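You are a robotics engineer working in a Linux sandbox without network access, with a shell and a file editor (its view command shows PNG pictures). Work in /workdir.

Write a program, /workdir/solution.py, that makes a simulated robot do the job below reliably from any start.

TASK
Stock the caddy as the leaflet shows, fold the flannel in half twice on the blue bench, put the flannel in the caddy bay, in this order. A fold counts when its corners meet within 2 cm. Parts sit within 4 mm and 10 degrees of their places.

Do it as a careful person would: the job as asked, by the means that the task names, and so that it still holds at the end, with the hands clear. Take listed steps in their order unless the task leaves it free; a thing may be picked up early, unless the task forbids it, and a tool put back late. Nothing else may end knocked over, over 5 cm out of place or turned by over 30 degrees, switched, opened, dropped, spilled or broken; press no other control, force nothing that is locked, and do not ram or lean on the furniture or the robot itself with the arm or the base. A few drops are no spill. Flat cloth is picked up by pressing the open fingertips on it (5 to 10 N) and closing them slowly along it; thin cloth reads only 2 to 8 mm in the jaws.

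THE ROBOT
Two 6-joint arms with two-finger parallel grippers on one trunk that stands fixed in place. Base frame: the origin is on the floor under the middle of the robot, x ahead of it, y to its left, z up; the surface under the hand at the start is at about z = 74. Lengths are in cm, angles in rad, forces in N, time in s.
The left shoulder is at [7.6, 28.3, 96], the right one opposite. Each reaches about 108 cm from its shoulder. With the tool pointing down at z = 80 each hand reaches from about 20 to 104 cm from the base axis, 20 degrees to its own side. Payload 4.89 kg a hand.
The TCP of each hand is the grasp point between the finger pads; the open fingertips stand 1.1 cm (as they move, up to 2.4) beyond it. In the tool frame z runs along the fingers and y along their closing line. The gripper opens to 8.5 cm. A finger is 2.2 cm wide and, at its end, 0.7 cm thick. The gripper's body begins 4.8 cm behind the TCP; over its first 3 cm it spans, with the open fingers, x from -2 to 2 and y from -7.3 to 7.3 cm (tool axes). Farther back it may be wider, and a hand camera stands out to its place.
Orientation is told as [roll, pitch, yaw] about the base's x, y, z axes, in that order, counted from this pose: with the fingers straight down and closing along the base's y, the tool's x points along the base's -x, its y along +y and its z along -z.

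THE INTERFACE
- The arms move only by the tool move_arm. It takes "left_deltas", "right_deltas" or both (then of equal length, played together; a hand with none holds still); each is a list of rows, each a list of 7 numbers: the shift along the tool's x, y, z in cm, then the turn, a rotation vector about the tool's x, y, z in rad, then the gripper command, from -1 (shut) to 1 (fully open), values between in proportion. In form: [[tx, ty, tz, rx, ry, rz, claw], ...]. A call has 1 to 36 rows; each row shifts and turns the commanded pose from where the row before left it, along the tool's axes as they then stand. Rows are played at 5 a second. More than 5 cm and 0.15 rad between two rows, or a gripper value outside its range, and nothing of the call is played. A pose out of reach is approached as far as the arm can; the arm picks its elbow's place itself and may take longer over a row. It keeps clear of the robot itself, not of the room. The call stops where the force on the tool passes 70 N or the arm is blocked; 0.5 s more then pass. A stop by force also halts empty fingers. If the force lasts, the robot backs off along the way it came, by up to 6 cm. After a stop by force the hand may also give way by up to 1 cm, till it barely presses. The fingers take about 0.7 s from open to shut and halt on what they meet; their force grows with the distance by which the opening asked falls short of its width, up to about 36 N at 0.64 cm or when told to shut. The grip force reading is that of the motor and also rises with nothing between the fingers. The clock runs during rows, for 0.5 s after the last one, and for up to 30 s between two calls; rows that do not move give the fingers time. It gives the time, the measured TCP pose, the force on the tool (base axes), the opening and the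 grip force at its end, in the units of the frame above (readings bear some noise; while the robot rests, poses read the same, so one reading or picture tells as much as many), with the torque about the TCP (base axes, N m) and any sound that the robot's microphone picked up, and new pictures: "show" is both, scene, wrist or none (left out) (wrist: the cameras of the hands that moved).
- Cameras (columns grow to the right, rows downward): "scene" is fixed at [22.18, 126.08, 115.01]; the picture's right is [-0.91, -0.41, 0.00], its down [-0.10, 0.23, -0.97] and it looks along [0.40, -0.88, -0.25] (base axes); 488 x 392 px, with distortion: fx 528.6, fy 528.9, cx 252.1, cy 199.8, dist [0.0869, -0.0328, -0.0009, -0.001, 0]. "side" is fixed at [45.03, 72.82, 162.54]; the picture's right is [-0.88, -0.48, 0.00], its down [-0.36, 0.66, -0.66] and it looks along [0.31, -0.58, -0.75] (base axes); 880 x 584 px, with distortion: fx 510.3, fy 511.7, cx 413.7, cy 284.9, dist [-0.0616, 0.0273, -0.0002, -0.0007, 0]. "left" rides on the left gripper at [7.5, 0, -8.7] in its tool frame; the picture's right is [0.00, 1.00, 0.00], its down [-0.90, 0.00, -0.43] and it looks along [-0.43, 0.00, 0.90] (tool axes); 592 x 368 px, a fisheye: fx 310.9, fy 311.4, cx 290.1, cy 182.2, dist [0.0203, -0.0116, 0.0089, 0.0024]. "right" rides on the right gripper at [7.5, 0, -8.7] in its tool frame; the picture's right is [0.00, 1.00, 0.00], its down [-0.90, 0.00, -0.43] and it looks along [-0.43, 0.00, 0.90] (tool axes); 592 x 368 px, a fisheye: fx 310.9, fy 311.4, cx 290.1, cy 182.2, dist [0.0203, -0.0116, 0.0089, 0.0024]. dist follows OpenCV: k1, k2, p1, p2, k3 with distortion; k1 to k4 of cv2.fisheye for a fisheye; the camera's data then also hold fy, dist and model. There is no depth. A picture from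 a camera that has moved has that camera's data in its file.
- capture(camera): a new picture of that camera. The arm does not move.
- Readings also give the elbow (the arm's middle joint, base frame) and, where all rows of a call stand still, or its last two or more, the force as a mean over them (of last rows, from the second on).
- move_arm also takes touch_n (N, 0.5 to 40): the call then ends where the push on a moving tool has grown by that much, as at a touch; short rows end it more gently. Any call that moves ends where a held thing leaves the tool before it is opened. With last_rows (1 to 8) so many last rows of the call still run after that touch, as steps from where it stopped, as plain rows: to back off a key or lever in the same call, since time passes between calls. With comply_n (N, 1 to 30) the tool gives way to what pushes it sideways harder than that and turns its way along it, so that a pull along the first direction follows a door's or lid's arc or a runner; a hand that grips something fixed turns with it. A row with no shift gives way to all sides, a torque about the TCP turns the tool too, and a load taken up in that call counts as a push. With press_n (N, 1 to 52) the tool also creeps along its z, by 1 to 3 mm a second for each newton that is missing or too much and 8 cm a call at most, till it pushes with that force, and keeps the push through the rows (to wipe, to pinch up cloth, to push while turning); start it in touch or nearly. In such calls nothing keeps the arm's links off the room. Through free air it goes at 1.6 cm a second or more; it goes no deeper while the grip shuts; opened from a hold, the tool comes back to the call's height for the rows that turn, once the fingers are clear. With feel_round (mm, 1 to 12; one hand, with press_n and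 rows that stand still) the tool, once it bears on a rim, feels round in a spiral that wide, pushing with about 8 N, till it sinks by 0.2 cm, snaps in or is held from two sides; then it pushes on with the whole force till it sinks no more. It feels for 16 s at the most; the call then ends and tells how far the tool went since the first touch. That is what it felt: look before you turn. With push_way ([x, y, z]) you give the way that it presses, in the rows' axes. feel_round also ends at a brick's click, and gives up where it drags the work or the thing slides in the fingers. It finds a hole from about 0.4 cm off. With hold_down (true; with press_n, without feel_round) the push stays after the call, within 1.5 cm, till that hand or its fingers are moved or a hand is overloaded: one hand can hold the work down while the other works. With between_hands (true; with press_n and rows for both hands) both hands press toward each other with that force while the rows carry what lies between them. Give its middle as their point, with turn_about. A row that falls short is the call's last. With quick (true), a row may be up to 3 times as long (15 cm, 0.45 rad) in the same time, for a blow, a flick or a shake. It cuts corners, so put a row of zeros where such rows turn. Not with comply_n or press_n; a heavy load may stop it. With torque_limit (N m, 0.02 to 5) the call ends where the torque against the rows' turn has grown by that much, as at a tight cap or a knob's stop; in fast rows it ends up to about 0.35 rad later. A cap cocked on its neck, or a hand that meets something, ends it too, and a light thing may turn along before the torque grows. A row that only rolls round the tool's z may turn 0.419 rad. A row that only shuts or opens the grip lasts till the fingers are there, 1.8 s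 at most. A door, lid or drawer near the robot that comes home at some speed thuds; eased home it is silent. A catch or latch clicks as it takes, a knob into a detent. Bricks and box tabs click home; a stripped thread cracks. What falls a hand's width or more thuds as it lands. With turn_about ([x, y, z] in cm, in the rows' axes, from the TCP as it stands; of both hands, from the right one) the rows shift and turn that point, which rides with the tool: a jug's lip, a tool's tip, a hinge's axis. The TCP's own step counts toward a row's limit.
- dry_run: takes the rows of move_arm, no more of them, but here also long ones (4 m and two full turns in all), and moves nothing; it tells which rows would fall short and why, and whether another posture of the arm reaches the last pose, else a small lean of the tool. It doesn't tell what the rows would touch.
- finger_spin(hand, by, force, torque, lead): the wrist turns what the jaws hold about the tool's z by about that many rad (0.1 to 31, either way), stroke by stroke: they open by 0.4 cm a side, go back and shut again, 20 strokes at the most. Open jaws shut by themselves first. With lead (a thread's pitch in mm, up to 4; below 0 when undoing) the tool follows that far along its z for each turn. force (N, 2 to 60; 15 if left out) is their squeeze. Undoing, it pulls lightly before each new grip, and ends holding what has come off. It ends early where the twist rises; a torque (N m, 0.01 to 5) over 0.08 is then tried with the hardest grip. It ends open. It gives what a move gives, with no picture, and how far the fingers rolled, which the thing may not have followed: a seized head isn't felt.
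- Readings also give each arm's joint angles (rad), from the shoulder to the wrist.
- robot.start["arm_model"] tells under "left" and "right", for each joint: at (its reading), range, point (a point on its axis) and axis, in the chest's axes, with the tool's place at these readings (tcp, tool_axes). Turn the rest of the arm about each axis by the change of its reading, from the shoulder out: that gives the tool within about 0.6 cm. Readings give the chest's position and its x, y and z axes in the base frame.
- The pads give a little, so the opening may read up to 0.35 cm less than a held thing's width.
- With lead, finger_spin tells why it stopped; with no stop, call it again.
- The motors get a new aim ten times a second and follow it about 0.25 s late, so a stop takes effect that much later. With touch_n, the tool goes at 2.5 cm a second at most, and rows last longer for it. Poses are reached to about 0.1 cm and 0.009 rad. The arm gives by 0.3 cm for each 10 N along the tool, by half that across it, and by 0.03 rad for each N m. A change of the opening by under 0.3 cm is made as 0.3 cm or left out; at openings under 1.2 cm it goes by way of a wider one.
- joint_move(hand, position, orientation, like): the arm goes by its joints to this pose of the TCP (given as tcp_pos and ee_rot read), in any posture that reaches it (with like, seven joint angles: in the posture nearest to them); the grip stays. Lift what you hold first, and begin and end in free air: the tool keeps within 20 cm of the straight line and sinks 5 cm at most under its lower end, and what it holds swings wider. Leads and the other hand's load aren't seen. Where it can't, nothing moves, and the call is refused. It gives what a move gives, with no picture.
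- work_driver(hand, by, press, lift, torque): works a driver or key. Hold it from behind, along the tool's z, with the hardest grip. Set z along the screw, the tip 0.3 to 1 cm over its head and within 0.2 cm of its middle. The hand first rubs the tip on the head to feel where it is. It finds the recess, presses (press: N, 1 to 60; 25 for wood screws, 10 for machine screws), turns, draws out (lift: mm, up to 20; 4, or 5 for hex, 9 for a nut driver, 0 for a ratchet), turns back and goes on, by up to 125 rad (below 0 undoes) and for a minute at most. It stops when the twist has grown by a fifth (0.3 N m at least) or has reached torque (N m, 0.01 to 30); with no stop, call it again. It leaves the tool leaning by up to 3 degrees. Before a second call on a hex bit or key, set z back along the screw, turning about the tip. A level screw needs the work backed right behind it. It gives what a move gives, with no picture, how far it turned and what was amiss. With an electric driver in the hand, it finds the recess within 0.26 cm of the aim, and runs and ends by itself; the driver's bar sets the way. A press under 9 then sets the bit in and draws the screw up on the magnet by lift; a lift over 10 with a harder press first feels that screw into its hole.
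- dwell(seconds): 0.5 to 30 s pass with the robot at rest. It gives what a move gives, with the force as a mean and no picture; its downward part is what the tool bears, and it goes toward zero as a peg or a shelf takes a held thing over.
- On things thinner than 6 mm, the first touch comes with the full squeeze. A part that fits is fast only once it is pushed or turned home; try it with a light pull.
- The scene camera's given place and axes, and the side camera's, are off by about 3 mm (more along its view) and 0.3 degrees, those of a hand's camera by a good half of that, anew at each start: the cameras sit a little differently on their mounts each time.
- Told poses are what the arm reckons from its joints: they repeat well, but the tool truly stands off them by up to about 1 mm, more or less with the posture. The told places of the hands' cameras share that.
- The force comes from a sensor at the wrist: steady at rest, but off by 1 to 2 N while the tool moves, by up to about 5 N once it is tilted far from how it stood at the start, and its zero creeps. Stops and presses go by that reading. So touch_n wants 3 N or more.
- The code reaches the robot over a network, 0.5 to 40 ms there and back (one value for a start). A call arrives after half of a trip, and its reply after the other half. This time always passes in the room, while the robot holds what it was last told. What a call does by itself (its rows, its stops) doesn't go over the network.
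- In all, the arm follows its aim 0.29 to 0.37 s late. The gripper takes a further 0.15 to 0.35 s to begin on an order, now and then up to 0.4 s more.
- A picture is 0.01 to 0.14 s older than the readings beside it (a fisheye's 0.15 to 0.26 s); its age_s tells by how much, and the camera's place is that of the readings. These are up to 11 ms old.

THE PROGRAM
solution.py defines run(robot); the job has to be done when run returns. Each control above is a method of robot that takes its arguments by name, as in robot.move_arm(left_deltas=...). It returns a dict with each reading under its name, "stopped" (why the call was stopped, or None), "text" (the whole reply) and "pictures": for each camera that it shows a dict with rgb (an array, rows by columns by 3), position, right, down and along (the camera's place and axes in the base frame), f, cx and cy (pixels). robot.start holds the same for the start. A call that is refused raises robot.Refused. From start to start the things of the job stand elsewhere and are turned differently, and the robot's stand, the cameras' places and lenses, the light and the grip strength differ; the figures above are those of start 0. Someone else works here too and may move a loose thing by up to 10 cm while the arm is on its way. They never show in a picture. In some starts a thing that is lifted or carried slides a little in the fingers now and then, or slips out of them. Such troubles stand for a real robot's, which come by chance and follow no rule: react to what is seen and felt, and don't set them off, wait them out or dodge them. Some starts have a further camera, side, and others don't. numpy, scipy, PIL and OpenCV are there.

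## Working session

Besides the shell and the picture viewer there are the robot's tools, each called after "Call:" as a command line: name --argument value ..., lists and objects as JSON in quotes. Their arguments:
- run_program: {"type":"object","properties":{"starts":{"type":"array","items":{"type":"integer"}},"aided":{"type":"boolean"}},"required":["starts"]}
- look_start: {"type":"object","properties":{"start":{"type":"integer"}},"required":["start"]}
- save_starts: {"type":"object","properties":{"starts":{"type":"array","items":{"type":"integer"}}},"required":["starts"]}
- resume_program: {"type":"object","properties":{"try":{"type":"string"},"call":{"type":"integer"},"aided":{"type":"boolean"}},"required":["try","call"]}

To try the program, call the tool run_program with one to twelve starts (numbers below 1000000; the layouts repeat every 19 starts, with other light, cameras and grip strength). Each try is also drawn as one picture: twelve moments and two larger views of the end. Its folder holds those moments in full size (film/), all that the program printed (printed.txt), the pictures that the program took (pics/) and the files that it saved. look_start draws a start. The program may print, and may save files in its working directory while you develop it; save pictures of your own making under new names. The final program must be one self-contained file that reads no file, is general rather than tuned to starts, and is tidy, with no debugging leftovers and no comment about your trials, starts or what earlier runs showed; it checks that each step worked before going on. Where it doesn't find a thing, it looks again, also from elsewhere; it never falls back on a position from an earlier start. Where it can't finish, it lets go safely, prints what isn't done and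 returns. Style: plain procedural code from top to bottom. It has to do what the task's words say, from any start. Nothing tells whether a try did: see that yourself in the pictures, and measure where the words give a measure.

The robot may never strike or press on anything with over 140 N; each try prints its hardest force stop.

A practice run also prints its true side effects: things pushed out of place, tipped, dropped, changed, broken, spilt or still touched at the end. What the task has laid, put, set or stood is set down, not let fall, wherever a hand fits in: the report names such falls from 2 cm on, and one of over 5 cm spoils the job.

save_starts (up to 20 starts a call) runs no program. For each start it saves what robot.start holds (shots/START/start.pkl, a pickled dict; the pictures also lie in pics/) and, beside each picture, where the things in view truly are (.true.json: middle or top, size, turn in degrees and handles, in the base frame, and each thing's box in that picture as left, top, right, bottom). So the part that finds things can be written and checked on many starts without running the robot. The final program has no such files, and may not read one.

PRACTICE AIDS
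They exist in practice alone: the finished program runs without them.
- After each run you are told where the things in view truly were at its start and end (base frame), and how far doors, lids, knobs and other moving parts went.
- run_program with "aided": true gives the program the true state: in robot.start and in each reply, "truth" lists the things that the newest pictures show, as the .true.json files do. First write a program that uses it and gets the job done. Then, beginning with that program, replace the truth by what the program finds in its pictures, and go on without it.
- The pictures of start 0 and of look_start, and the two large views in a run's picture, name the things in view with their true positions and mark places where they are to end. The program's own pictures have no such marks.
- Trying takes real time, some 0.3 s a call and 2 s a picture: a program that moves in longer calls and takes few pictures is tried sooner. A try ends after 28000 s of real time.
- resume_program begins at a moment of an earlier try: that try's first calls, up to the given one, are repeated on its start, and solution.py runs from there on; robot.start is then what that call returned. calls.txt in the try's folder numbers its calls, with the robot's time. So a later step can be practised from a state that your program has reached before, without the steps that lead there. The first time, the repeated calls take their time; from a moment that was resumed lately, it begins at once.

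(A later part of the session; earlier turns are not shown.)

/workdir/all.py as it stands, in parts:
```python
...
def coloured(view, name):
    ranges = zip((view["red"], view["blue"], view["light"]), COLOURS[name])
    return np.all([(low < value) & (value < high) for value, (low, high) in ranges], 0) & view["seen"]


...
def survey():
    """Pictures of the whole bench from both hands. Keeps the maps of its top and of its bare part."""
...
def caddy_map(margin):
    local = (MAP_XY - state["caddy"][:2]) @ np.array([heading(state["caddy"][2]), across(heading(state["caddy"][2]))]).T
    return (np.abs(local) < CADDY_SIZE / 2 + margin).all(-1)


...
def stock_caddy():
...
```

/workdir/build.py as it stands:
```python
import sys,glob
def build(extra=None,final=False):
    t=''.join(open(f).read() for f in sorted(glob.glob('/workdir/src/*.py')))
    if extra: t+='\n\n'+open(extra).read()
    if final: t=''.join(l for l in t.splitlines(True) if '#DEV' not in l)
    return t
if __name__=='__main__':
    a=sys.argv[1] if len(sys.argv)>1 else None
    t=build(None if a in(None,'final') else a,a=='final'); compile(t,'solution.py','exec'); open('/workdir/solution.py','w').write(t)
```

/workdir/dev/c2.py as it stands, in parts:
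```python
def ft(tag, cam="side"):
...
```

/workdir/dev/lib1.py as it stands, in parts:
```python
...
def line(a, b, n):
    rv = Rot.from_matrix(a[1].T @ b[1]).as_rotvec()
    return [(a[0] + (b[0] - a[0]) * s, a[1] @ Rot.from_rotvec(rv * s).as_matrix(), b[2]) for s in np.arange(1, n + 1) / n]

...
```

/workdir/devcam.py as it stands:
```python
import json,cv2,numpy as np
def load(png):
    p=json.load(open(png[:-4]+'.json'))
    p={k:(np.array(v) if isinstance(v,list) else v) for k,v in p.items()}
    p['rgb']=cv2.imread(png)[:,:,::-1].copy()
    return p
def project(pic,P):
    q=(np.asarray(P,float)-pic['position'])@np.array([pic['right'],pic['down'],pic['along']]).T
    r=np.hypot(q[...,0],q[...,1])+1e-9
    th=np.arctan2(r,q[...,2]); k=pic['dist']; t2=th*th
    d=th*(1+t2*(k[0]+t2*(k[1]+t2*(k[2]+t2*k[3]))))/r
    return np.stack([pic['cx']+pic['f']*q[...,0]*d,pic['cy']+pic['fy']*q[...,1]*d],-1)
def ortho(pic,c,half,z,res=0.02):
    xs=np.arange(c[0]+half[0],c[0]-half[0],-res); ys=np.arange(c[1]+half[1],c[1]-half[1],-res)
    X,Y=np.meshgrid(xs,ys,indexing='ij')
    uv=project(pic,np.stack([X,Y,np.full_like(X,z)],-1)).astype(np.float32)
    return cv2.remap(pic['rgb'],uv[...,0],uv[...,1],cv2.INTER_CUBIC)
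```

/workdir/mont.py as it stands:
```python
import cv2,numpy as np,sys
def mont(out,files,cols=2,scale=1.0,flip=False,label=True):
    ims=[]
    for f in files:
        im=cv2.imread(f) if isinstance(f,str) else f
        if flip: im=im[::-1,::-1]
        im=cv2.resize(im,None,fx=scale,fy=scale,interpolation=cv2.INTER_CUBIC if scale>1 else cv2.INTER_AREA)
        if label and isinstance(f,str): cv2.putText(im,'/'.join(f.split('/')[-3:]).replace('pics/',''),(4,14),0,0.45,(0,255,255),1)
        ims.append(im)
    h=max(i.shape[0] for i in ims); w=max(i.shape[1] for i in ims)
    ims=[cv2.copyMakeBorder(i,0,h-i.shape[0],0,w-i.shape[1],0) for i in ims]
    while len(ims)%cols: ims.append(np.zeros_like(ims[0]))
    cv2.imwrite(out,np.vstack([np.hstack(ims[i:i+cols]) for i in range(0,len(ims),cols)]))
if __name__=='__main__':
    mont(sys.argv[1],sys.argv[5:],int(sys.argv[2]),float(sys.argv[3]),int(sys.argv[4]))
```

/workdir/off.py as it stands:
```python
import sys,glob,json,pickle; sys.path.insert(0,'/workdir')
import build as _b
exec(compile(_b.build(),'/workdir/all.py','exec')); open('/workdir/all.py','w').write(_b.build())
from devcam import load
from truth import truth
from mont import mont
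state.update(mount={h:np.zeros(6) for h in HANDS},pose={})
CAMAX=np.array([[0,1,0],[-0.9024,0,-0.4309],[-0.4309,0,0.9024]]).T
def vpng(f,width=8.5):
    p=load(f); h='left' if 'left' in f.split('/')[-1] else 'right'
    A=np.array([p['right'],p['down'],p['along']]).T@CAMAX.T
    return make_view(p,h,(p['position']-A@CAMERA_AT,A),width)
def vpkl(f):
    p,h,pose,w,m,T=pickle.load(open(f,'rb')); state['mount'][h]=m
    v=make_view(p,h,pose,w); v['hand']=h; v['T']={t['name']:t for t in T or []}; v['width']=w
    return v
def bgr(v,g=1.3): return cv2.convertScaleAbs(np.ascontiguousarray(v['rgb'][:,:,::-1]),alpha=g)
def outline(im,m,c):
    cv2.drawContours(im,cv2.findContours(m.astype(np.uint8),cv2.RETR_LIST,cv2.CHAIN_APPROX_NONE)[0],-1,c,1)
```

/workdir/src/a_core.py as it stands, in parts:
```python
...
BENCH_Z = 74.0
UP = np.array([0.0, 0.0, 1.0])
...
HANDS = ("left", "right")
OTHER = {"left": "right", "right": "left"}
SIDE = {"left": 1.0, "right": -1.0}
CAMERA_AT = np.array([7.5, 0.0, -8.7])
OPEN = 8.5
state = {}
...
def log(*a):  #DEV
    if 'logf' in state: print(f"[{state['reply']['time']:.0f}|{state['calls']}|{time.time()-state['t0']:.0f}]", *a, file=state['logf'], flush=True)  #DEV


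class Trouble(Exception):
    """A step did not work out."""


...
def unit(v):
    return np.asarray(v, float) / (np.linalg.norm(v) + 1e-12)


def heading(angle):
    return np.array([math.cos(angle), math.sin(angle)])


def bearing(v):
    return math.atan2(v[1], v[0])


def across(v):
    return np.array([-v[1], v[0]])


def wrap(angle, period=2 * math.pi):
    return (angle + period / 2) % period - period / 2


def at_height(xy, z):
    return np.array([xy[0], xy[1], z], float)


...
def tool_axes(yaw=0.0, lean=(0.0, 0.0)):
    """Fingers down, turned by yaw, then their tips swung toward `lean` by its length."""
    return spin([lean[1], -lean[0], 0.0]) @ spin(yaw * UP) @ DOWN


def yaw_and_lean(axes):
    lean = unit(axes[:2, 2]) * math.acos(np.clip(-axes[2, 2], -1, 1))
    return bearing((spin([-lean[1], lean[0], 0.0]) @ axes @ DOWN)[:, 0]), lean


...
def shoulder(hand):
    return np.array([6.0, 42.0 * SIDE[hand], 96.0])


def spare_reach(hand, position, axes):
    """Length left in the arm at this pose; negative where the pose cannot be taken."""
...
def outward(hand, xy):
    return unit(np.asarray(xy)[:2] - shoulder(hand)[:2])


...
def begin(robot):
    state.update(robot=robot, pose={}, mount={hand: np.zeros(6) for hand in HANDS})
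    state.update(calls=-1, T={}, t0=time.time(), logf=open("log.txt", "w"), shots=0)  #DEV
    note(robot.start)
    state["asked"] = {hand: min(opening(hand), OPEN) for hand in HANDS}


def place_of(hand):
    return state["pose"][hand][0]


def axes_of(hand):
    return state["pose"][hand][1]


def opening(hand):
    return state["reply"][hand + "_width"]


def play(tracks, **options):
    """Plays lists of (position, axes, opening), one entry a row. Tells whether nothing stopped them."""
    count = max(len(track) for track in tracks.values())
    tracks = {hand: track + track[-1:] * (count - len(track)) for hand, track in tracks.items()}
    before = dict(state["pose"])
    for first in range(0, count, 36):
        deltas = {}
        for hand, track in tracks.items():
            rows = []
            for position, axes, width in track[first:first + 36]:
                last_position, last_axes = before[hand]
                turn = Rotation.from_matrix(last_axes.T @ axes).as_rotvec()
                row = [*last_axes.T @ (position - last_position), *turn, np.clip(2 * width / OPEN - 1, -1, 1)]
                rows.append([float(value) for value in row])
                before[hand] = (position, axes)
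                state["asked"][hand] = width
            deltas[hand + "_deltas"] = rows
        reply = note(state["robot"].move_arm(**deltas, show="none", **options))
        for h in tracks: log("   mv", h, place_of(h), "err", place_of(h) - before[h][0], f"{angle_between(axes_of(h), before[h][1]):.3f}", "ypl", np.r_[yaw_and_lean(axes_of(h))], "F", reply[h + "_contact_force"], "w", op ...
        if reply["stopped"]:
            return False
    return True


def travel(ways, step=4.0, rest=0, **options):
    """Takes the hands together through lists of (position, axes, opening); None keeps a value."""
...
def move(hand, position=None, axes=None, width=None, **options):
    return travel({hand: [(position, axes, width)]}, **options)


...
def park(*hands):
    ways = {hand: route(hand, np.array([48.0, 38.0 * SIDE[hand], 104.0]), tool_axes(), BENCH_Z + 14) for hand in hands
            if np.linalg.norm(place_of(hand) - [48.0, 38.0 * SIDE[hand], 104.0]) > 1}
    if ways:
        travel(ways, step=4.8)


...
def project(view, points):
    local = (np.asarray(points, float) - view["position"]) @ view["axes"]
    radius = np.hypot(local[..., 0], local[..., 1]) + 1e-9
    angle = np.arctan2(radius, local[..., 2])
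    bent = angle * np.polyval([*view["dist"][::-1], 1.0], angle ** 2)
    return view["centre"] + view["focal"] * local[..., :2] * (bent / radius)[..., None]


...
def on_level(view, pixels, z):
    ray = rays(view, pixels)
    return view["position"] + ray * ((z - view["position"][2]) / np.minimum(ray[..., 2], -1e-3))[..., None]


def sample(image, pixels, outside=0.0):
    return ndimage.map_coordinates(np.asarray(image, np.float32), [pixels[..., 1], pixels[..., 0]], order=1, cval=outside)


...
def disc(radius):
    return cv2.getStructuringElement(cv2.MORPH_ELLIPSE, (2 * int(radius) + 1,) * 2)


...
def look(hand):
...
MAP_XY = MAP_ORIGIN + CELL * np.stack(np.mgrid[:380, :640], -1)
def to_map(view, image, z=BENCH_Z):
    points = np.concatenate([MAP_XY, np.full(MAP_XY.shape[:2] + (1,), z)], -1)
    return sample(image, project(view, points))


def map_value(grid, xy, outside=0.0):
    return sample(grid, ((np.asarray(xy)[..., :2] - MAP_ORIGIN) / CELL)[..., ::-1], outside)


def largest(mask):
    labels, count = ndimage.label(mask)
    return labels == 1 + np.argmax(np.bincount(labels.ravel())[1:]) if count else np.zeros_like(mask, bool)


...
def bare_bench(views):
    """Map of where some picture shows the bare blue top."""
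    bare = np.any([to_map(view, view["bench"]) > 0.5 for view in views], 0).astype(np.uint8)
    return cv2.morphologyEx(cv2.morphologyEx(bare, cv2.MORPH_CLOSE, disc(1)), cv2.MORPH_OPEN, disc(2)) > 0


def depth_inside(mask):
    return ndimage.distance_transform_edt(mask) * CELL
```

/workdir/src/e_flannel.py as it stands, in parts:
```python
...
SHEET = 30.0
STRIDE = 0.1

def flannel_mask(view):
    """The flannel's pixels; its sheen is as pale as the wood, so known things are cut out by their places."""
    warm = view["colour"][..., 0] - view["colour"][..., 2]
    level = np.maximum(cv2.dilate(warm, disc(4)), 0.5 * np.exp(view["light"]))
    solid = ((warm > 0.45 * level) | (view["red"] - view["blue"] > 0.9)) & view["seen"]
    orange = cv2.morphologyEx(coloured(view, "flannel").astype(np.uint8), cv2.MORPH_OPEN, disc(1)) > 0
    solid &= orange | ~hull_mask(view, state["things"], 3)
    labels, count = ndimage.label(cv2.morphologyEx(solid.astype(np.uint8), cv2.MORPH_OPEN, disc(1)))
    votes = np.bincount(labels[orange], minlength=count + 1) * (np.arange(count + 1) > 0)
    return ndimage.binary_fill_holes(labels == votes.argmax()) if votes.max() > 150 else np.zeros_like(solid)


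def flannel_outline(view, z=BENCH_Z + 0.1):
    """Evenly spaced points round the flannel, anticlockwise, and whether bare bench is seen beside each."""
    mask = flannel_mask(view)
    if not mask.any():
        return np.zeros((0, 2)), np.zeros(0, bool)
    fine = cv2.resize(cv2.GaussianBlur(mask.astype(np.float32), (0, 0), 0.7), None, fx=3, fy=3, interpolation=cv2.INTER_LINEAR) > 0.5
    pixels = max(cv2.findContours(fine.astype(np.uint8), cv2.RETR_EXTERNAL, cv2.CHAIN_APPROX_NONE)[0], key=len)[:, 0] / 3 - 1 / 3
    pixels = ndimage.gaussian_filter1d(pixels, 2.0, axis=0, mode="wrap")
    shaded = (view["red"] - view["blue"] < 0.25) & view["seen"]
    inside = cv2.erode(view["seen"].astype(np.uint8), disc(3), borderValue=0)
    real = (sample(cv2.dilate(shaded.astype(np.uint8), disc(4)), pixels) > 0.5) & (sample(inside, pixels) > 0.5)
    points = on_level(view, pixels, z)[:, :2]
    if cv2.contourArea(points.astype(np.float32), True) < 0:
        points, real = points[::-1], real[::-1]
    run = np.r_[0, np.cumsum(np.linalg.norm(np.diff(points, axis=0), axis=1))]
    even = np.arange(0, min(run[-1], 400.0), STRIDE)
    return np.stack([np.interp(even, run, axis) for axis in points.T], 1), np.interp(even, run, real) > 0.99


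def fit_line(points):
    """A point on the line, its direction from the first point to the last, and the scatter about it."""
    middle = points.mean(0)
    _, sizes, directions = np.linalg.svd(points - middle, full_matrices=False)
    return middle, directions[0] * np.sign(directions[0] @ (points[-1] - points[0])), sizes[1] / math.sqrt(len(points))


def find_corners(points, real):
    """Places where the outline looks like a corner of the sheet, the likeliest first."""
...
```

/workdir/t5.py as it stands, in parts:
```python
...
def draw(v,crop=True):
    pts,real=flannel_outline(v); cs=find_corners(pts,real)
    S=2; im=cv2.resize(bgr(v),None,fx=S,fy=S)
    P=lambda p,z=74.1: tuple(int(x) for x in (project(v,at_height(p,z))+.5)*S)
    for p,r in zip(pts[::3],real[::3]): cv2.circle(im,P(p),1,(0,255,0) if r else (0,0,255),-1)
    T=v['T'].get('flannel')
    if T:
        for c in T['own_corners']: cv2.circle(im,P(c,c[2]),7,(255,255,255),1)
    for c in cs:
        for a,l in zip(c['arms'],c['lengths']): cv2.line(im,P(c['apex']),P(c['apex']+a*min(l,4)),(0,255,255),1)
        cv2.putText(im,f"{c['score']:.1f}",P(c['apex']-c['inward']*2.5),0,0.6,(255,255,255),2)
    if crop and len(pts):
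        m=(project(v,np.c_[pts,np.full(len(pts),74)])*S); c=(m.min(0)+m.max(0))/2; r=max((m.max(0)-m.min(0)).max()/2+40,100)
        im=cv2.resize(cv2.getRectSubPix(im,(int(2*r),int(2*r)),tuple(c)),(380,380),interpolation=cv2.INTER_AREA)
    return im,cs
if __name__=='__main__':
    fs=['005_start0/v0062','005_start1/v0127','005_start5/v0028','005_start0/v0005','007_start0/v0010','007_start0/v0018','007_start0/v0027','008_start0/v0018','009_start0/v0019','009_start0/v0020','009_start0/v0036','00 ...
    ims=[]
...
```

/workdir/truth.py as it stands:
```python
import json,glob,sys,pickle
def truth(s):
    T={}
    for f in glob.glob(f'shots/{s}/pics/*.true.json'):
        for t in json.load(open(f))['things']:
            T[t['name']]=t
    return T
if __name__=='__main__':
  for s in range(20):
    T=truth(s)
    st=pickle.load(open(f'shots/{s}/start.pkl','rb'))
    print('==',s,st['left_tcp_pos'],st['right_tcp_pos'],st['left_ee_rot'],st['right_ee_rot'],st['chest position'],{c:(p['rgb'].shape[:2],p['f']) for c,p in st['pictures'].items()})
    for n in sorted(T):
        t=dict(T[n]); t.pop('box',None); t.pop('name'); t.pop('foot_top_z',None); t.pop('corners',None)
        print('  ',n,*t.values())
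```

View /workdir/v/a.png

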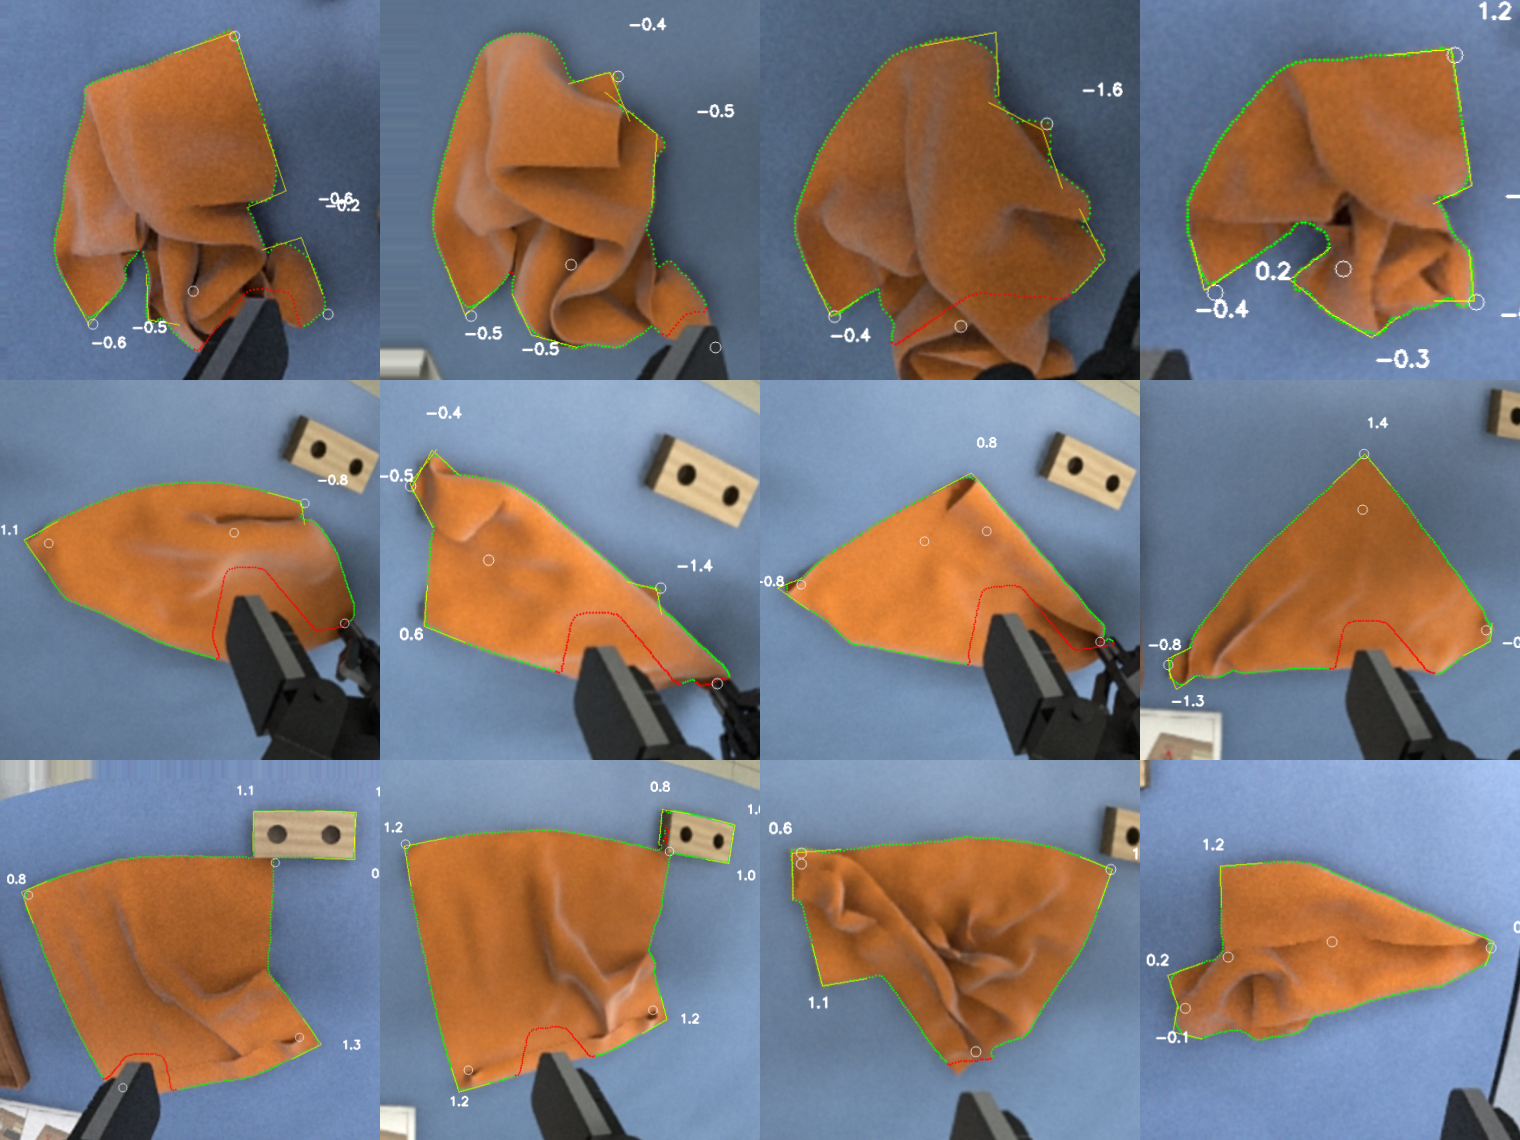

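```bash
cd /workdir; python3 - <<'E'
s=open('src/e_flannel.py').read()
a=s.index('def flannel_mask'); b=s.index('def fit_line')
s=s[:a]+'''def flannel_mask(view):
    """The flannel's pixels: the orange ones and the paler sheen that borders on them."""
    warm = view["colour"][..., 0] - view["colour"][..., 2]
    level = np.maximum(cv2.dilate(warm, disc(4)), 0.5 * np.exp(view["light"]))
    solid = (warm > 0.45 * level) | (view["red"] - view["blue"] > 0.9)
    orange = cv2.morphologyEx(coloured(view, "flannel").astype(np.uint8), cv2.MORPH_OPEN, disc(2))
    near = cv2.dilate(cv2.morphologyEx(orange, cv2.MORPH_CLOSE, disc(10)), disc(7)) > 0
    return ndimage.binary_fill_holes(largest(solid & near & view["seen"] & (view["light"] > -2.2)))


def flannel_outline(views):
    """Evenly spaced points round the flannel, anticlockwise, and whether bare bench is seen beside each."""
    masks = [flannel_mask(view) for view in views]
    spots = np.vstack([on_level(view, np.argwhere(mask)[::9, ::-1], BENCH_Z) for view, mask in zip(views, masks)])
    if len(spots) < 30:
        raise Trouble("the flannel is not in sight")
    origin = np.median(spots, 0) - [35.0, 35.0, -0.1]
    cells = origin + STRIDE * np.stack([*np.mgrid[:700, :700], np.zeros((700, 700))], -1)
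    cloth, bare = False, False
    for view, mask in zip(views, masks):
        pixels = project(view, cells)
        share = sample(cv2.GaussianBlur(mask.astype(np.float32), (0, 0), 0.7), pixels)
        blue = cv2.dilate(((view["red"] - view["blue"] < 0.25) & (view["light"] > -0.9)).astype(np.uint8), disc(3))
        clear = cv2.erode(view["seen"].astype(np.uint8), disc(2), borderValue=0)
        cloth, bare = cloth | (share > 0.5), bare | ((share <= 0.5) & (sample(blue & clear, pixels) > 0.5))
    sheet = largest(cloth & ~bare).astype(np.uint8)
    if sheet.sum() * STRIDE ** 2 < 10:
        raise Trouble("the flannel is not in sight")
    border = max(cv2.findContours(sheet, cv2.RETR_EXTERNAL, cv2.CHAIN_APPROX_NONE)[0], key=len)[:, 0]
    if cv2.contourArea(border, True) > 0:
        border = border[::-1]
    real = sample(cv2.dilate(bare.astype(np.uint8), disc(2)), border)
    points = origin[:2] + STRIDE * ndimage.gaussian_filter1d(border[:, ::-1].astype(float), 1.5, axis=0, mode="wrap")
    run = np.r_[0, np.cumsum(np.linalg.norm(np.diff(points, axis=0), axis=1))]
    even = np.arange(0, run[-1], STRIDE)
    return np.stack([np.interp(even, run, axis) for axis in points.T], 1), np.interp(even, run, real) > 0.99


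'''+s[b:]
s+='''

def edge_spot(points, index):
    """A place on the outline and the way into the cloth there."""
    along = points[(index + 10) % len(points)] - points[index - 10]
    return {"tip": points[index], "inward": across(unit(along))}


def note_room(views):
    """Keeps a map of how far each place is from the things on the bench and from its edge."""
    cloth = np.any([to_map(view, flannel_mask(view)) > 0.5 for view in views], 0)
    free = bare_bench(views) | (cv2.dilate(cloth.astype(np.uint8), disc(2)) > 0)
    doubt = np.sum([to_map(view, view["seen"]) > 0.5 for view in views], 0) < 2
    state["free"] = free | (state.get("free", False) & doubt)
    taken = cv2.morphologyEx((state["top"] & ~state["free"]).astype(np.uint8), cv2.MORPH_OPEN, disc(5)) > 0
    taken |= caddy_map(0.0)
    state["room"] = depth_inside(~taken) - depth_inside(taken)
    state["inside"] = depth_inside(state["top"]) - depth_inside(~state["top"])


def watching_pose(hand, xy, distance):
    """A pose that has this place in the middle of the picture's free part."""
    for lean in np.arange(0.0, 1.0, 0.05):
        axes = tool_axes(0.0, lean * outward(hand, xy))
        position = at_height(xy, BENCH_Z) - distance * axes @ unit([-0.23, 0.0, 1.0]) - axes @ CAMERA_AT
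        if spare_reach(hand, position, axes) > 1.5:
            return position, axes
    raise Trouble("a place on the bench is out of reach")


def overview():
    """The flannel's outline as both hands see it from above."""
    for _ in range(3):
        xy = state["flannel"]
        goals = {hand: watching_pose(hand, [xy[0], np.clip(xy[1] + 11 * SIDE[hand], *sorted((-10 * SIDE[hand], 50 * SIDE[hand])))], 45.0)
                 for hand in HANDS}
        travel({hand: [(*goals[hand], OPEN)] for hand in HANDS}, step=4.8, rest=2)
        views = [look(hand) for hand in HANDS]
        try:
            points, real = flannel_outline(views)
        except Trouble:
            views = survey()
            points, real = flannel_outline(views)
        state["flannel"] = (points.min(0) + points.max(0)) / 2
        if np.linalg.norm(state["flannel"] - xy) < 7:
            break
    note_room(views)
    ft("overview")  #DEV
    return points, real
'''
open('src/e_flannel.py','w').write(s)

s=open('src/a_core.py').read()
s=s.replace('''        if reply["stopped"]:
            return False
''','''        if reply["stopped"] or max(np.linalg.norm(place_of(hand) - before[hand][0]) for hand in tracks) > 2.0:
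            return False
''')
s=s.replace('''class Trouble''','''def ft(tag, snap=False):  #DEV
    if snap:  #DEV
        r = state["robot"].capture(camera="scene"); state["calls"] += 1  #DEV
        if r.get("truth"): state["T"].update({t["name"]: t for t in r["truth"]})  #DEV
    f = state["T"].get("flannel")  #DEV
    if f and "own_corners" in f: c = np.array(f["own_corners"]); log("FT", tag, c.tolist(), "open", f["lies_open"], "top", f["top_z"], "sides", np.linalg.norm(c - np.roll(c, 1, 0), axis=1)); return c  #DEV
class Trouble''').replace('\n\n\ndef ft(','\ndef ft(').replace('return c  #DEV\nclass','return c  #DEV\n\n\nclass')
open('src/a_core.py','w').write(s)
E
cat > src/f_spread.py <<'E'


# ---------------------------------------------------------------- handling the flannel

TIP = 2.4
HANG = 33.0


def tip_of(hand):
    return place_of(hand) + TIP * axes_of(hand)[:, 2]


def yaw_of(hand):
    return yaw_and_lean(axes_of(hand))[0]


def holds(hand):
    return state["asked"][hand] == 0 and opening(hand) > 0.04 and state["reply"][hand + "_grip_force"] > 10


def tip_pose(hand, tip, yaw, least=0.0):
    """The pose that has the fingertips there, leaning outward no more than the arm needs."""
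    away = outward(hand, tip)
    steepest = min(0.6 + 0.03 * (tip[2] - BENCH_Z), 1.1)
    for short in range(30):
        for lean in np.arange(least, steepest, 0.02):
            axes = tool_axes(yaw, lean * away)
            position = tip - at_height(short * away, 0.0) - TIP * axes[:, 2]
            if spare_reach(hand, position, axes) > 1.5:
                return position, axes
    raise Trouble("the flannel is out of reach")


def carry(ways, step=2.5, rest=1):
    """Takes the fingertips through lists of (xy, height over the bench, yaw), and checks that the flannel came along."""
    poses = {hand: [tip_pose(hand, at_height(xy, BENCH_Z + height), *more) for xy, height, *more in way] for hand, way in ways.items()}
    arrived = travel(poses, step=step, rest=rest)
    if not all(holds(hand) for hand in ways):
        raise Trouble("the flannel slipped out of the fingers")
    if not arrived:
        raise Trouble("an arm was stopped while it carried the flannel")


def pinch_axes(hand, spot, yaw_wish):
    """Tool axes that close along the way into the cloth, as nearly as the arm can. None if it is out of reach."""
    best = (math.inf, None)
    for turn in np.radians(np.arange(-50, 51, 10)):
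        for flip in (-math.pi / 2, math.pi / 2):
            yaw = wrap(bearing(spot["inward"]) + flip + turn)
            along = heading(yaw) * np.sign(heading(yaw) @ outward(hand, spot["tip"]))
            for lean in np.arange(0.0, 0.51, 0.05):
                axes = tool_axes(yaw, lean * along)
                if abs(yaw) < 2.7 and spare_reach(hand, at_height(spot["tip"], BENCH_Z + 3) - TIP * axes[:, 2], axes) > 1.2:
                    cost = abs(turn) + 2 * lean + 0.1 * abs(yaw - yaw_wish)
                    if cost < best[0]:
                        best = (cost, axes)
                    break
    return best[1]


def look_closely(hand, spot):
    """The same spot of the outline, as the hand sees it from near."""
    points, real = flannel_outline([look(hand)])
    if "apex" in spot:
        alike = [corner for corner in find_corners(points, real)
                 if np.linalg.norm(corner["tip"] - spot["tip"]) < 2.0 and corner["inward"] @ spot["inward"] > 0.8]
        if alike:
            return {**spot, **alike[0]}
    distance = np.linalg.norm(points - spot["tip"], axis=1) + 10 * ~real
    if distance.min() > 2.5:
        raise Trouble("the flannel is not where it was")
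    return {**spot, "tip": points[distance.argmin()]}


def hover(spots, axes):
    """Brings the hands over their spots and gives these as seen from there."""
    travel({hand: [(*tip_pose(hand, at_height(spot["tip"] + 2.5 * heading(yaw_and_lean(axes[hand])[0]), BENCH_Z + 11),
                              yaw_and_lean(axes[hand])[0]), 4.5)] for hand, spot in spots.items()}, rest=2)
    return {hand: look_closely(hand, spot) for hand, spot in spots.items()}


def pinch(hand, spot, axes, width=2.4, beyond=0.3):
    """Presses one fingertip on the cloth and the other just beside its edge, and shuts them slowly."""
    closing = unit(axes[:2, 1]) * np.sign(axes[:2, 1] @ spot["inward"])
    for more in (0.0, 1.0):
        xy = spot["tip"] + (width / 2 - beyond + more * 0.7) * closing
        low = at_height(xy, BENCH_Z) - TIP * axes[:, 2]
        travel({hand: [(low + UP * 3.0, axes, width + more), (low + UP * 1.0,)]}, step=2.5, rest=1)
        move(hand, low - UP * 0.8, axes, step=0.3, touch_n=4.0)
        if place_of(hand)[2] > low[2] + 1.5:
            raise Trouble("the fingers met something beside the flannel")
        rows = np.linspace(width + more, 0.0, 2 + int(2 * (width + more)))
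        play({hand: [(*state["pose"][hand], opened) for opened in (*rows, 0.0, 0.0)]}, press_n=6.0)
        log("PINCH", hand, xy, width + more, "w", opening(hand), "ypl", np.r_[yaw_and_lean(axes)])  #DEV
        if holds(hand):
            move(hand, low + UP * 0.6, axes, step=0.5)
            if holds(hand):
                return
    raise Trouble("the fingers did not catch the flannel")


def release(*hands):
    """Opens the fingers, and wider as they rise, so that no cloth stays on them."""
    travel({hand: [(None, None, 1.2), (None, None, 2.6), (None, None, 2.6), (None, None, 2.6)] for hand in hands})
    travel({hand: [(place_of(hand) + UP * 1.6, None, 2.6), (place_of(hand) + UP * 3.2, None, 4.0)] for hand in hands}, step=0.8)
    travel({hand: [(*tip_pose(hand, at_height(tip_of(hand), BENCH_Z + 12), yaw_of(hand)), OPEN)] for hand in hands}, step=2.0)


def best_place(footprint, sweep, reached):
    """Where a footprint lies clear and on the bench, with a clear sweep, and each hand reaches its point of it."""
    places = MAP_XY[::2, ::2].reshape(-1, 2)
    places = places[map_value(state["inside"], places, -9.0) > 0]
    room = map_value(state["room"], places[:, None] + np.vstack([footprint, sweep]), 9.0).min(1)
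    inside = map_value(state["inside"], places[:, None] + footprint, -9.0).min(1)
    far = np.max([np.linalg.norm(places + offset - shoulder(hand)[:2], axis=1) for hand, offset in reached], 0)
    score = np.minimum(room, 4.0) + 2 * np.minimum(inside, 2.0) - 0.02 * far - 0.15 * np.maximum(far - 90, 0) - 2 * np.maximum(far - 99, 0)
    log("place", places[score.argmax()], room[score.argmax()], inside[score.argmax()], far[score.argmax()])  #DEV
    return places[score.argmax()]


def strip(xs, half_widths):
    """Points that cover a shape which lies along x and has these half widths."""
    return np.array([[x, y] for x in np.linspace(xs[0], xs[-1], 2 + int(abs(xs[-1] - xs[0]) / 2))
                     for y in np.linspace(-1, 1, 11) * np.interp(x, xs, half_widths)])


def draw_out(hand, spot):
    """Lifts the heap with one hand and lays it down drawn out long, across the bench."""
    axes = pinch_axes(hand, spot, 0.0)
    pinch(hand, hover({hand: spot}, {hand: axes})[hand], axes, width=3.0)
    way = heading(1.3 * SIDE[hand])
    footprint = strip((-36, -22, 0), (5, 10, 3)) @ np.array([way, across(way)])
    end = best_place(footprint, footprint, [(hand, np.zeros(2)), (hand, -22 * way), (OTHER[hand], -32 * way)])
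    state["flannel"] = end - 17 * way
    yaw = wrap(bearing(way) - math.pi / 2, math.pi)
    carry({hand: [(tip_of(hand), 15.0, yaw_of(hand)), (end - 15 * way, 40.0, yaw), (end - 40 * way, 40.0, yaw)]}, step=3.5)
    carry({hand: [(end - 20 * way, 19.0, yaw), (end - 3 * way, 3.0, yaw), (end, 1.0, yaw)]})
    release(hand)


def pair_way(points, span, yaws):
    """Ways for two hands that hold the flannel `span` apart, from (xy of their middle, height, share of the twist)."""
    return {hand: [(xy + [0.0, SIDE[hand] * span / 2], height, yaws[hand][0] + twist * yaws[hand][1]) for xy, height, twist in points]
            for hand in HANDS}


def span_held():
    return np.linalg.norm(tip_of("left") - tip_of("right"))


def lift_pair(spots):
    """Takes the flannel at two spots, lifts it and pulls it taut between them.

    Gives the span, and for each hand its yaw and the twist that suits the cloth when it trails toward the robot.
    """
    axes = {hand: pinch_axes(hand, spots[hand], -SIDE[hand] * math.pi / 2) for hand in HANDS}
    spots = hover(spots, axes)
    for hand in HANDS:
        pinch(hand, spots[hand], axes[hand])
    normal = -across(unit(spots["left"]["tip"] - spots["right"]["tip"]))
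    flipped = normal @ (spots["left"]["inward"] + spots["right"]["inward"]) > 0
    yaws = {}
    for hand in HANDS:
        yaw = yaw_of(hand) - bearing(normal)
        slant = wrap(yaw - math.pi / 2, math.pi)
        slant *= abs(slant) < 1.15
        yaws[hand] = (np.clip(yaw - slant, -2.4, 2.4), -slant if flipped else slant)
    span = span_held() - 1.5
    over = np.array([state["near edge"] + 14.0, state["lane"]])
    middle = (tip_of("left") + tip_of("right"))[:2] / 2
    ways = pair_way([((middle + over) / 2, 26.0, 0.0), (over, HANG + 2, 0.0)], span, yaws)
    carry({hand: [(tip_of(hand)[:2] + 1.5 * spots[hand]["inward"], 7.0, yaw_of(hand))] + ways[hand] for hand in HANDS}, step=3.0)
    ways = pair_way([(over, HANG + 2, 0.0)], 44.0, yaws)
    travel({hand: [tip_pose(hand, at_height(xy, BENCH_Z + height), yaw) for xy, height, yaw in ways[hand]] for hand in HANDS},
           step=0.25, touch_n=3.0)
    log("SPAN", span + 1.5, "->", span_held(), "w", [opening(h) for h in HANDS], "flipped", flipped, yaws)  #DEV
    return span_held() - 1.0, yaws


def lay_out(span, yaws):
    """Drags the hanging flannel onto the bench, away from the robot, and lets go."""
    depth = 29.0 if span < 30 else 25.0
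    footprint = strip((-depth, 0), (15.0, 15.0) if span < 30 else (6.0, span / 2 + 4))
    end = best_place(footprint, footprint - [6.0, 0.0], [(hand, np.array([0.0, SIDE[hand] * span / 2])) for hand in HANDS])
    state["flannel"] = end - [depth / 2, 0.0]
    carry(pair_way([(end - [38.0, 0.0], HANG, 0.0)], span, yaws), step=3.0, rest=3)
    ft("hang", True)  #DEV
    carry(pair_way([(end - [20.0, 0.0], 17.5, 0.0), (end - [4.0, 0.0], 3.5, 1.0), (end, 0.8, 1.0)], span, yaws), step=2.0)
    release(*HANDS)


def usable(spots):
    """The two spots shared out between the hands, or None if the hands can't take them together."""
    spots = dict(zip(HANDS, sorted(spots, key=lambda spot: -spot["tip"][1])))
    gap = spots["left"]["tip"] - spots["right"]["tip"]
    if gap[1] < 15 or np.linalg.norm(gap) < 20:
        return None
    for hand, spot in spots.items():
        if min(map_value(state[name], spot["tip"][None])[0] for name in ("room", "inside")) < 0.8 or pinch_axes(hand, spot, 0.0) is None:
            return None
    return spots


def along_one_edge(points, real):
    """A corner and the farthest place of an edge that starts at it, the best choice first. Tells if that is a corner too."""
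    corners, choices = find_corners(points, real), []
    for corner in corners:
        for index, arm in enumerate(corner["arms"]):
            if corner["score"] < 0.2 or corner["lengths"][index] < 3.5:
                continue
            merit = corner["score"] - 0.06 * (corner["tip"][0] - points[:, 0].min())
            for other in corners:
                gap = other["apex"] - corner["apex"]
                if abs(np.linalg.norm(gap) - SHEET + 0.6) < 1.5 and unit(gap) @ arm > 0.96 and unit(gap) @ other["arms"][1 - index] < -0.96:
                    choices.append((merit + 2.0 + other["score"], (corner, other), True))
            run, off = (points - corner["apex"]) @ arm, (points - corner["apex"]) @ across(arm)
            facing = np.array([across(unit(way)) for way in np.roll(points, -10, 0) - np.roll(points, 10, 0)]) @ corner["arms"][1 - index]
            onward = real & (np.abs(off) < 0.4 + 0.05 * run) & (facing > 0.9) & (run < SHEET - 3)
            if onward.any() and run[onward].max() > 20:
                far = np.argmax(run * onward)
                choices.append((merit + 0.1 * (run[far] - SHEET), (corner, edge_spot(points, far)), False))
    choices.sort(key=lambda choice: -choice[0])
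    log("choices", [(round(c[0], 1), c[1][0]["tip"], c[1][1]["tip"], c[2]) for c in choices[:4]])  #DEV
    return choices


def free_edges(points, real):
    """Spots on the outline that keep off its corners, so that no corner gets creased."""
    tips = np.array([corner["tip"] for corner in find_corners(points, real)] + [[0.0, 0.0]])
    return [edge_spot(points, index) for index in range(0, len(points), 10)
            if real[np.arange(index - 10, index + 10) % len(real)].all() and np.linalg.norm(tips - points[index], axis=1).min() > 3.5]


def far_apart(points, real):
    """The two spots farthest apart that the hands can take together, or None."""
    spots = free_edges(points, real)
    pairs = [(np.linalg.norm(first["tip"] - second["tip"]), first, second) for index, first in enumerate(spots) for second in spots[:index]
             if abs(first["tip"][1] - second["tip"][1]) > 15]
    pairs.sort(key=lambda pair: -pair[0])
    return next(filter(None, (usable(pair[1:]) for pair in pairs[:200:5] if pair[0] > 22)), None)


def one_spot(points, real):
    """A spot on the heap's edge and the hand for it: beside the likeliest corner, which is where a free edge shows."""
    corners = find_corners(points, real)
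    aim = corners[0]["tip"] + 4.5 * corners[0]["arms"][np.argmax(corners[0]["lengths"])] if corners else points[points[:, 0].argmin()]
    hands = HANDS if points[:, 1].mean() > state["lane"] - 8 else HANDS[::-1]
    spots = [spot for spot in free_edges(points, real) if map_value(state["room"], spot["tip"][None])[0] > 1.0]
    for hand in hands:
        for spot in sorted(spots, key=lambda spot: np.linalg.norm(spot["tip"] - aim)):
            if pinch_axes(hand, spot, 0.0) is not None:
                return hand, spot
    raise Trouble("no edge of the flannel is in reach")


def lower_flannel():
    """After a mishap: lays down what the hands still hold and takes them up."""
    holding = [hand for hand in HANDS if holds(hand)]
    empty = [hand for hand in HANDS if hand not in holding]
    if empty:
        travel({hand: [tip_pose(hand, at_height(tip_of(hand), max(tip_of(hand)[2], BENCH_Z + 12)), yaw_of(hand))] for hand in empty}, step=2.0)
        travel({hand: [(None, None, OPEN)] for hand in empty}, rest=3)
        park(*empty)
    if holding:
        state["flannel"] = np.array([state["near edge"] + 18.0, state["lane"]])
        travel({hand: [tip_pose(hand, at_height(state["flannel"] + [shift, 10.0 * SIDE[hand]], height), yaw_of(hand))
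                       for shift, height in ((-6.0, max(tip_of(hand)[2], BENCH_Z + 10)), (6.0, BENCH_Z + 3))] for hand in holding}, step=2.5)
        release(*holding)
E
cat > src/g_fold.py <<'E'


# ---------------------------------------------------------------- folding the flannel

def fold_from_hanging(span, yaws):
    """Lays the lower half of the hanging flannel on the bench and brings the held corners back onto its near corners."""
    half = strip((0.0, 16.0), (15.0, 15.0))
    near = best_place(half, strip((-6.0, 20.0), (15.0, 15.0)), [(hand, np.array([17.0, SIDE[hand] * 14])) for hand in HANDS])
    state["flannel"] = near + [8.0, 0.0]
    carry(pair_way([(near + [-8.0, 0.0], HANG, 0.0)], span, yaws), step=3.0, rest=3)
    ft("hang", True)  #DEV
    carry(pair_way([(near + [10.0, 0.0], 19.0, 0.0), (near + [22.0, 0.0], 8.0, 0.0)], span, yaws), step=2.0)
    ft("laid", True)  #DEV
    carry(pair_way([(near + [19.0, 0.0], 10.5, 0.0), (near + [14.0, 0.0], 12.0, 0.0), (near + [8.0, 0.0], 10.0, 0.0)], span, yaws), step=1.5, rest=2)
    targets = {}
    for hand in HANDS:
        inward = unit([1.0, -SIDE[hand]])
        expected = near + [0.0, SIDE[hand] * SHEET / 2]
        found = [corner for corner in find_corners(*flannel_outline([look(hand)]))
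                 if np.linalg.norm(corner["apex"] - expected) < 5.0 and corner["inward"] @ inward > 0.85]
        log("target", hand, expected, [(c["apex"], round(c["score"], 1), round(c["blunt"], 1), round(c["angle"], 2)) for c in found])  #DEV
        targets[hand] = found[0] if found else None
    ft("half way")  #DEV
    if None in targets.values() or abs(np.linalg.norm(targets["left"]["apex"] - targets["right"]["apex"]) - SHEET + 0.5) > 1.6:
        carry(pair_way([(near + [14.0, 0.0], 12.0, 0.0), (near + [26.0, 0.0], 4.0, 1.0), (near + [30.0, 0.0], 0.8, 1.0)], span, yaws), step=2.0)
        state["flannel"] = near + [15.0, 0.0]
        release(*HANDS)
        return False
    middle = (targets["left"]["apex"] + targets["right"]["apex"]) / 2
    along = unit(targets["left"]["apex"] - targets["right"]["apex"])
    ways = {}
    for hand in HANDS:
        end = middle + SIDE[hand] * along * (span + 0.5) / 2 - 0.7 * across(along)
        yaw = yaws[hand][0] - SIDE[hand] * math.pi / 4
        ways[hand] = [(end + [3.0, 0.0], 6.5, (yaw + yaws[hand][0]) / 2), (end + [0.5, 0.0], 2.8, yaw), (end, 0.7, yaw)]
        log("end", hand, end)  #DEV
    carry(ways, step=1.2)
    release(*HANDS)
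    return True


def first_fold():
    """Spreads the flannel until two neighbouring corners lie free, and folds it by them."""
    for _ in range(8):
        try:
            points, real = overview()
            choice = next(((spots, corners) for spots, corners in ((usable(pair), corners) for _, pair, corners in along_one_edge(points, real))
                           if spots), None) or (far_apart(points, real), False)
            log("CHOICE", choice[0] and [s["tip"] for s in choice[0].values()], choice[1], "area", cv2.contourArea(points.astype(np.float32)))  #DEV
            if choice[0] is None:
                draw_out(*one_spot(points, real))
                continue
            span, yaws = lift_pair(choice[0])
            if choice[1] and 26.0 < span < 29.0 and max(opening(hand) for hand in HANDS) < 0.24:
                if fold_from_hanging(span, yaws):
                    return
            else:
                lay_out(span, yaws)
        except Trouble as trouble:
            log("TROUBLE", trouble)  #DEV
            lower_flannel()
    raise Trouble("the flannel is not folded")


def find_flannel():
    views = survey()
    note_room(views)
    points, _ = flannel_outline(views)
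    state["flannel"] = points.mean(0)
    half = strip((0.0, 16.0), (15.0, 15.0))
    near = best_place(half, strip((-6.0, 20.0), (15.0, 15.0)), [(hand, np.array([17.0, SIDE[hand] * 14])) for hand in HANDS])
    state["near edge"], state["lane"] = near
E
cat > dev/m2.py <<'E'
def run(robot):
    begin(robot)
    try:
        stock_caddy()
        log("STOCKED")
        find_flannel()
        first_fold()
        overview()
    except Trouble as t:
        log('END', t); print('END', t)
E
cat > t6.py <<'E'
from off import *
import time
def draw(vs,size=380,R=None):
    pts,real=flannel_outline(vs); cs=find_corners(pts,real); v=vs[0]
    c=(pts.min(0)+pts.max(0))/2; R=R or max((pts.max(0)-pts.min(0)).max()/2+4,12); k=size/(2*R)
    g=np.stack(np.mgrid[:size,:size],-1); xy=c+R-g/k
    px=project(v,np.concatenate([xy,np.full((size,size,1),74.1)],-1)).astype(np.float32)
    im=cv2.remap(bgr(v),px[...,0],px[...,1],cv2.INTER_LINEAR)
    P=lambda p: tuple(int(x) for x in ((c+R-np.asarray(p)[:2])*k)[::-1])
    for p,r in zip(pts[::4],real[::4]): cv2.circle(im,P(p),1,(0,255,0) if r else (0,0,255),-1)
    T=vs[-1]['T'].get('flannel') or v['T'].get('flannel')
    if T:
        for i,q in enumerate(T['own_corners']): cv2.circle(im,P(q),5,(255,255,255),1)
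    for q in cs:
        for a,l in zip(q['arms'],q['lengths']): cv2.line(im,P(q['apex']),P(q['apex']+a*min(l,3)),(0,255,255),1)
        cv2.putText(im,f"{q['score']:.1f}",P(q['apex']+q['inward']*3),0,0.45,(255,255,255),1)
    return im,P,pts,real
if __name__=='__main__':
    fs=[['005_start0/v0002','005_start0/v0003','005_start0/v0005','005_start0/v0006'],['008_start0/v0017','008_start0/v0018'],['009_start0/v0019','009_start0/v0020'],['009_start0/v0035','009_start0/v0036'],['010_start0/v0013'],['010_start0/v0039'],['007_start0/v0010'],['005_start7/v0146']]
    ims=[]
    for f in fs:
        t=time.time(); ims.append(draw([vpkl('runs/'+x+'.pkl') for x in f])[0]); print(time.time()-t)
    mont('v/a.png',ims,4,0.9)
E
python3 t6.py
```

```text
0.4208059310913086
0.1907050609588623
0.1787729263305664
0.17323946952819824
0.09342026710510254
0.08942675590515137
0.10283970832824707
0.09091973304748535
```

View /workdir/v/a.png

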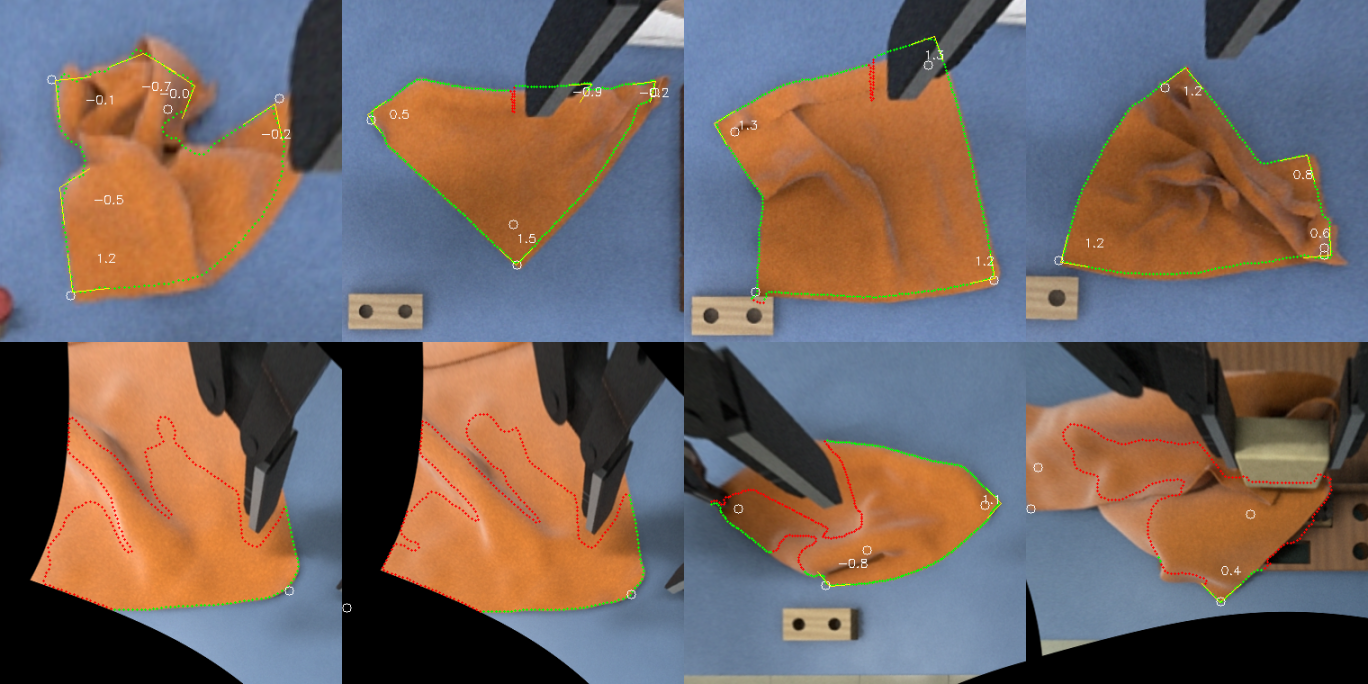

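```bash
cd /workdir; cat > t7.py <<'E'
from off import *
for f in ['010_start0/v0013','007_start0/v0010','005_start7/v0146','006_start0/v0011','009_start0/v0011']:
    v=vpkl('runs/'+f+'.pkl'); m=(v['red']-v['blue']>0.7)&v['seen']; m=cv2.erode(largest(m).astype(np.uint8),disc(3))>0
    r,b=v['red'][m],v['blue'][m]
    print(f,np.percentile(r,[1,5,25,50,95]),np.percentile(b,[99,95,75,50,5]), 'ratio',np.percentile(-b/r,[5,50,95]))
v=vpkl('runs/009_start0/v0020.pkl')
for name,p in (('block',[67.2,7.3,76]),('bay',[86,-43,74.5]),('deck',[71,-40,76.3])):
    x,y=project(v,np.array(p,float)).astype(int); print(name,[np.percentile(v[k][y-4:y+5,x-4:x+5],[5,50,95]) for k in('red','blue','light')])
E
python3 t7.py
```

```text
010_start0/v0013 [0.52 0.56 0.65 0.69 0.73] [-0.45 -0.51 -0.68 -0.83 -1.01] ratio [0.91 1.21 1.39]
007_start0/v0010 [0.28 0.43 0.52 0.54 0.61] [-0.47 -0.52 -0.56 -0.58 -0.99] ratio [1.   1.08 1.98]
005_start7/v0146 [0.28 0.29 0.52 0.65 0.75] [-0.41 -0.47 -0.52 -0.66 -1.06] ratio [0.86 1.14 1.69]
006_start0/v0011 [0.41 0.43 0.47 0.51 0.77] [-0.35 -0.36 -0.4  -0.43 -0.77] ratio [0.78 0.86 1.04]
009_start0/v0011 [0.45 0.49 0.55 0.6  0.77] [-0.4  -0.44 -0.5  -0.57 -1.03] ratio [0.86 0.96 1.35]
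block [array([0.32, 0.33, 0.34]), array([-0.48, -0.47, -0.45]), array([0.17, 0.21, 0.26])]
bay [array([0.51, 0.53, 0.55]), array([-0.59, -0.56, -0.54]), array([-0.5 , -0.45, -0.38])]
deck [array([0.45, 0.51, 0.53]), array([-0.56, -0.54, -0.51]), array([-0.69, -0.5 , -0.39])]
```

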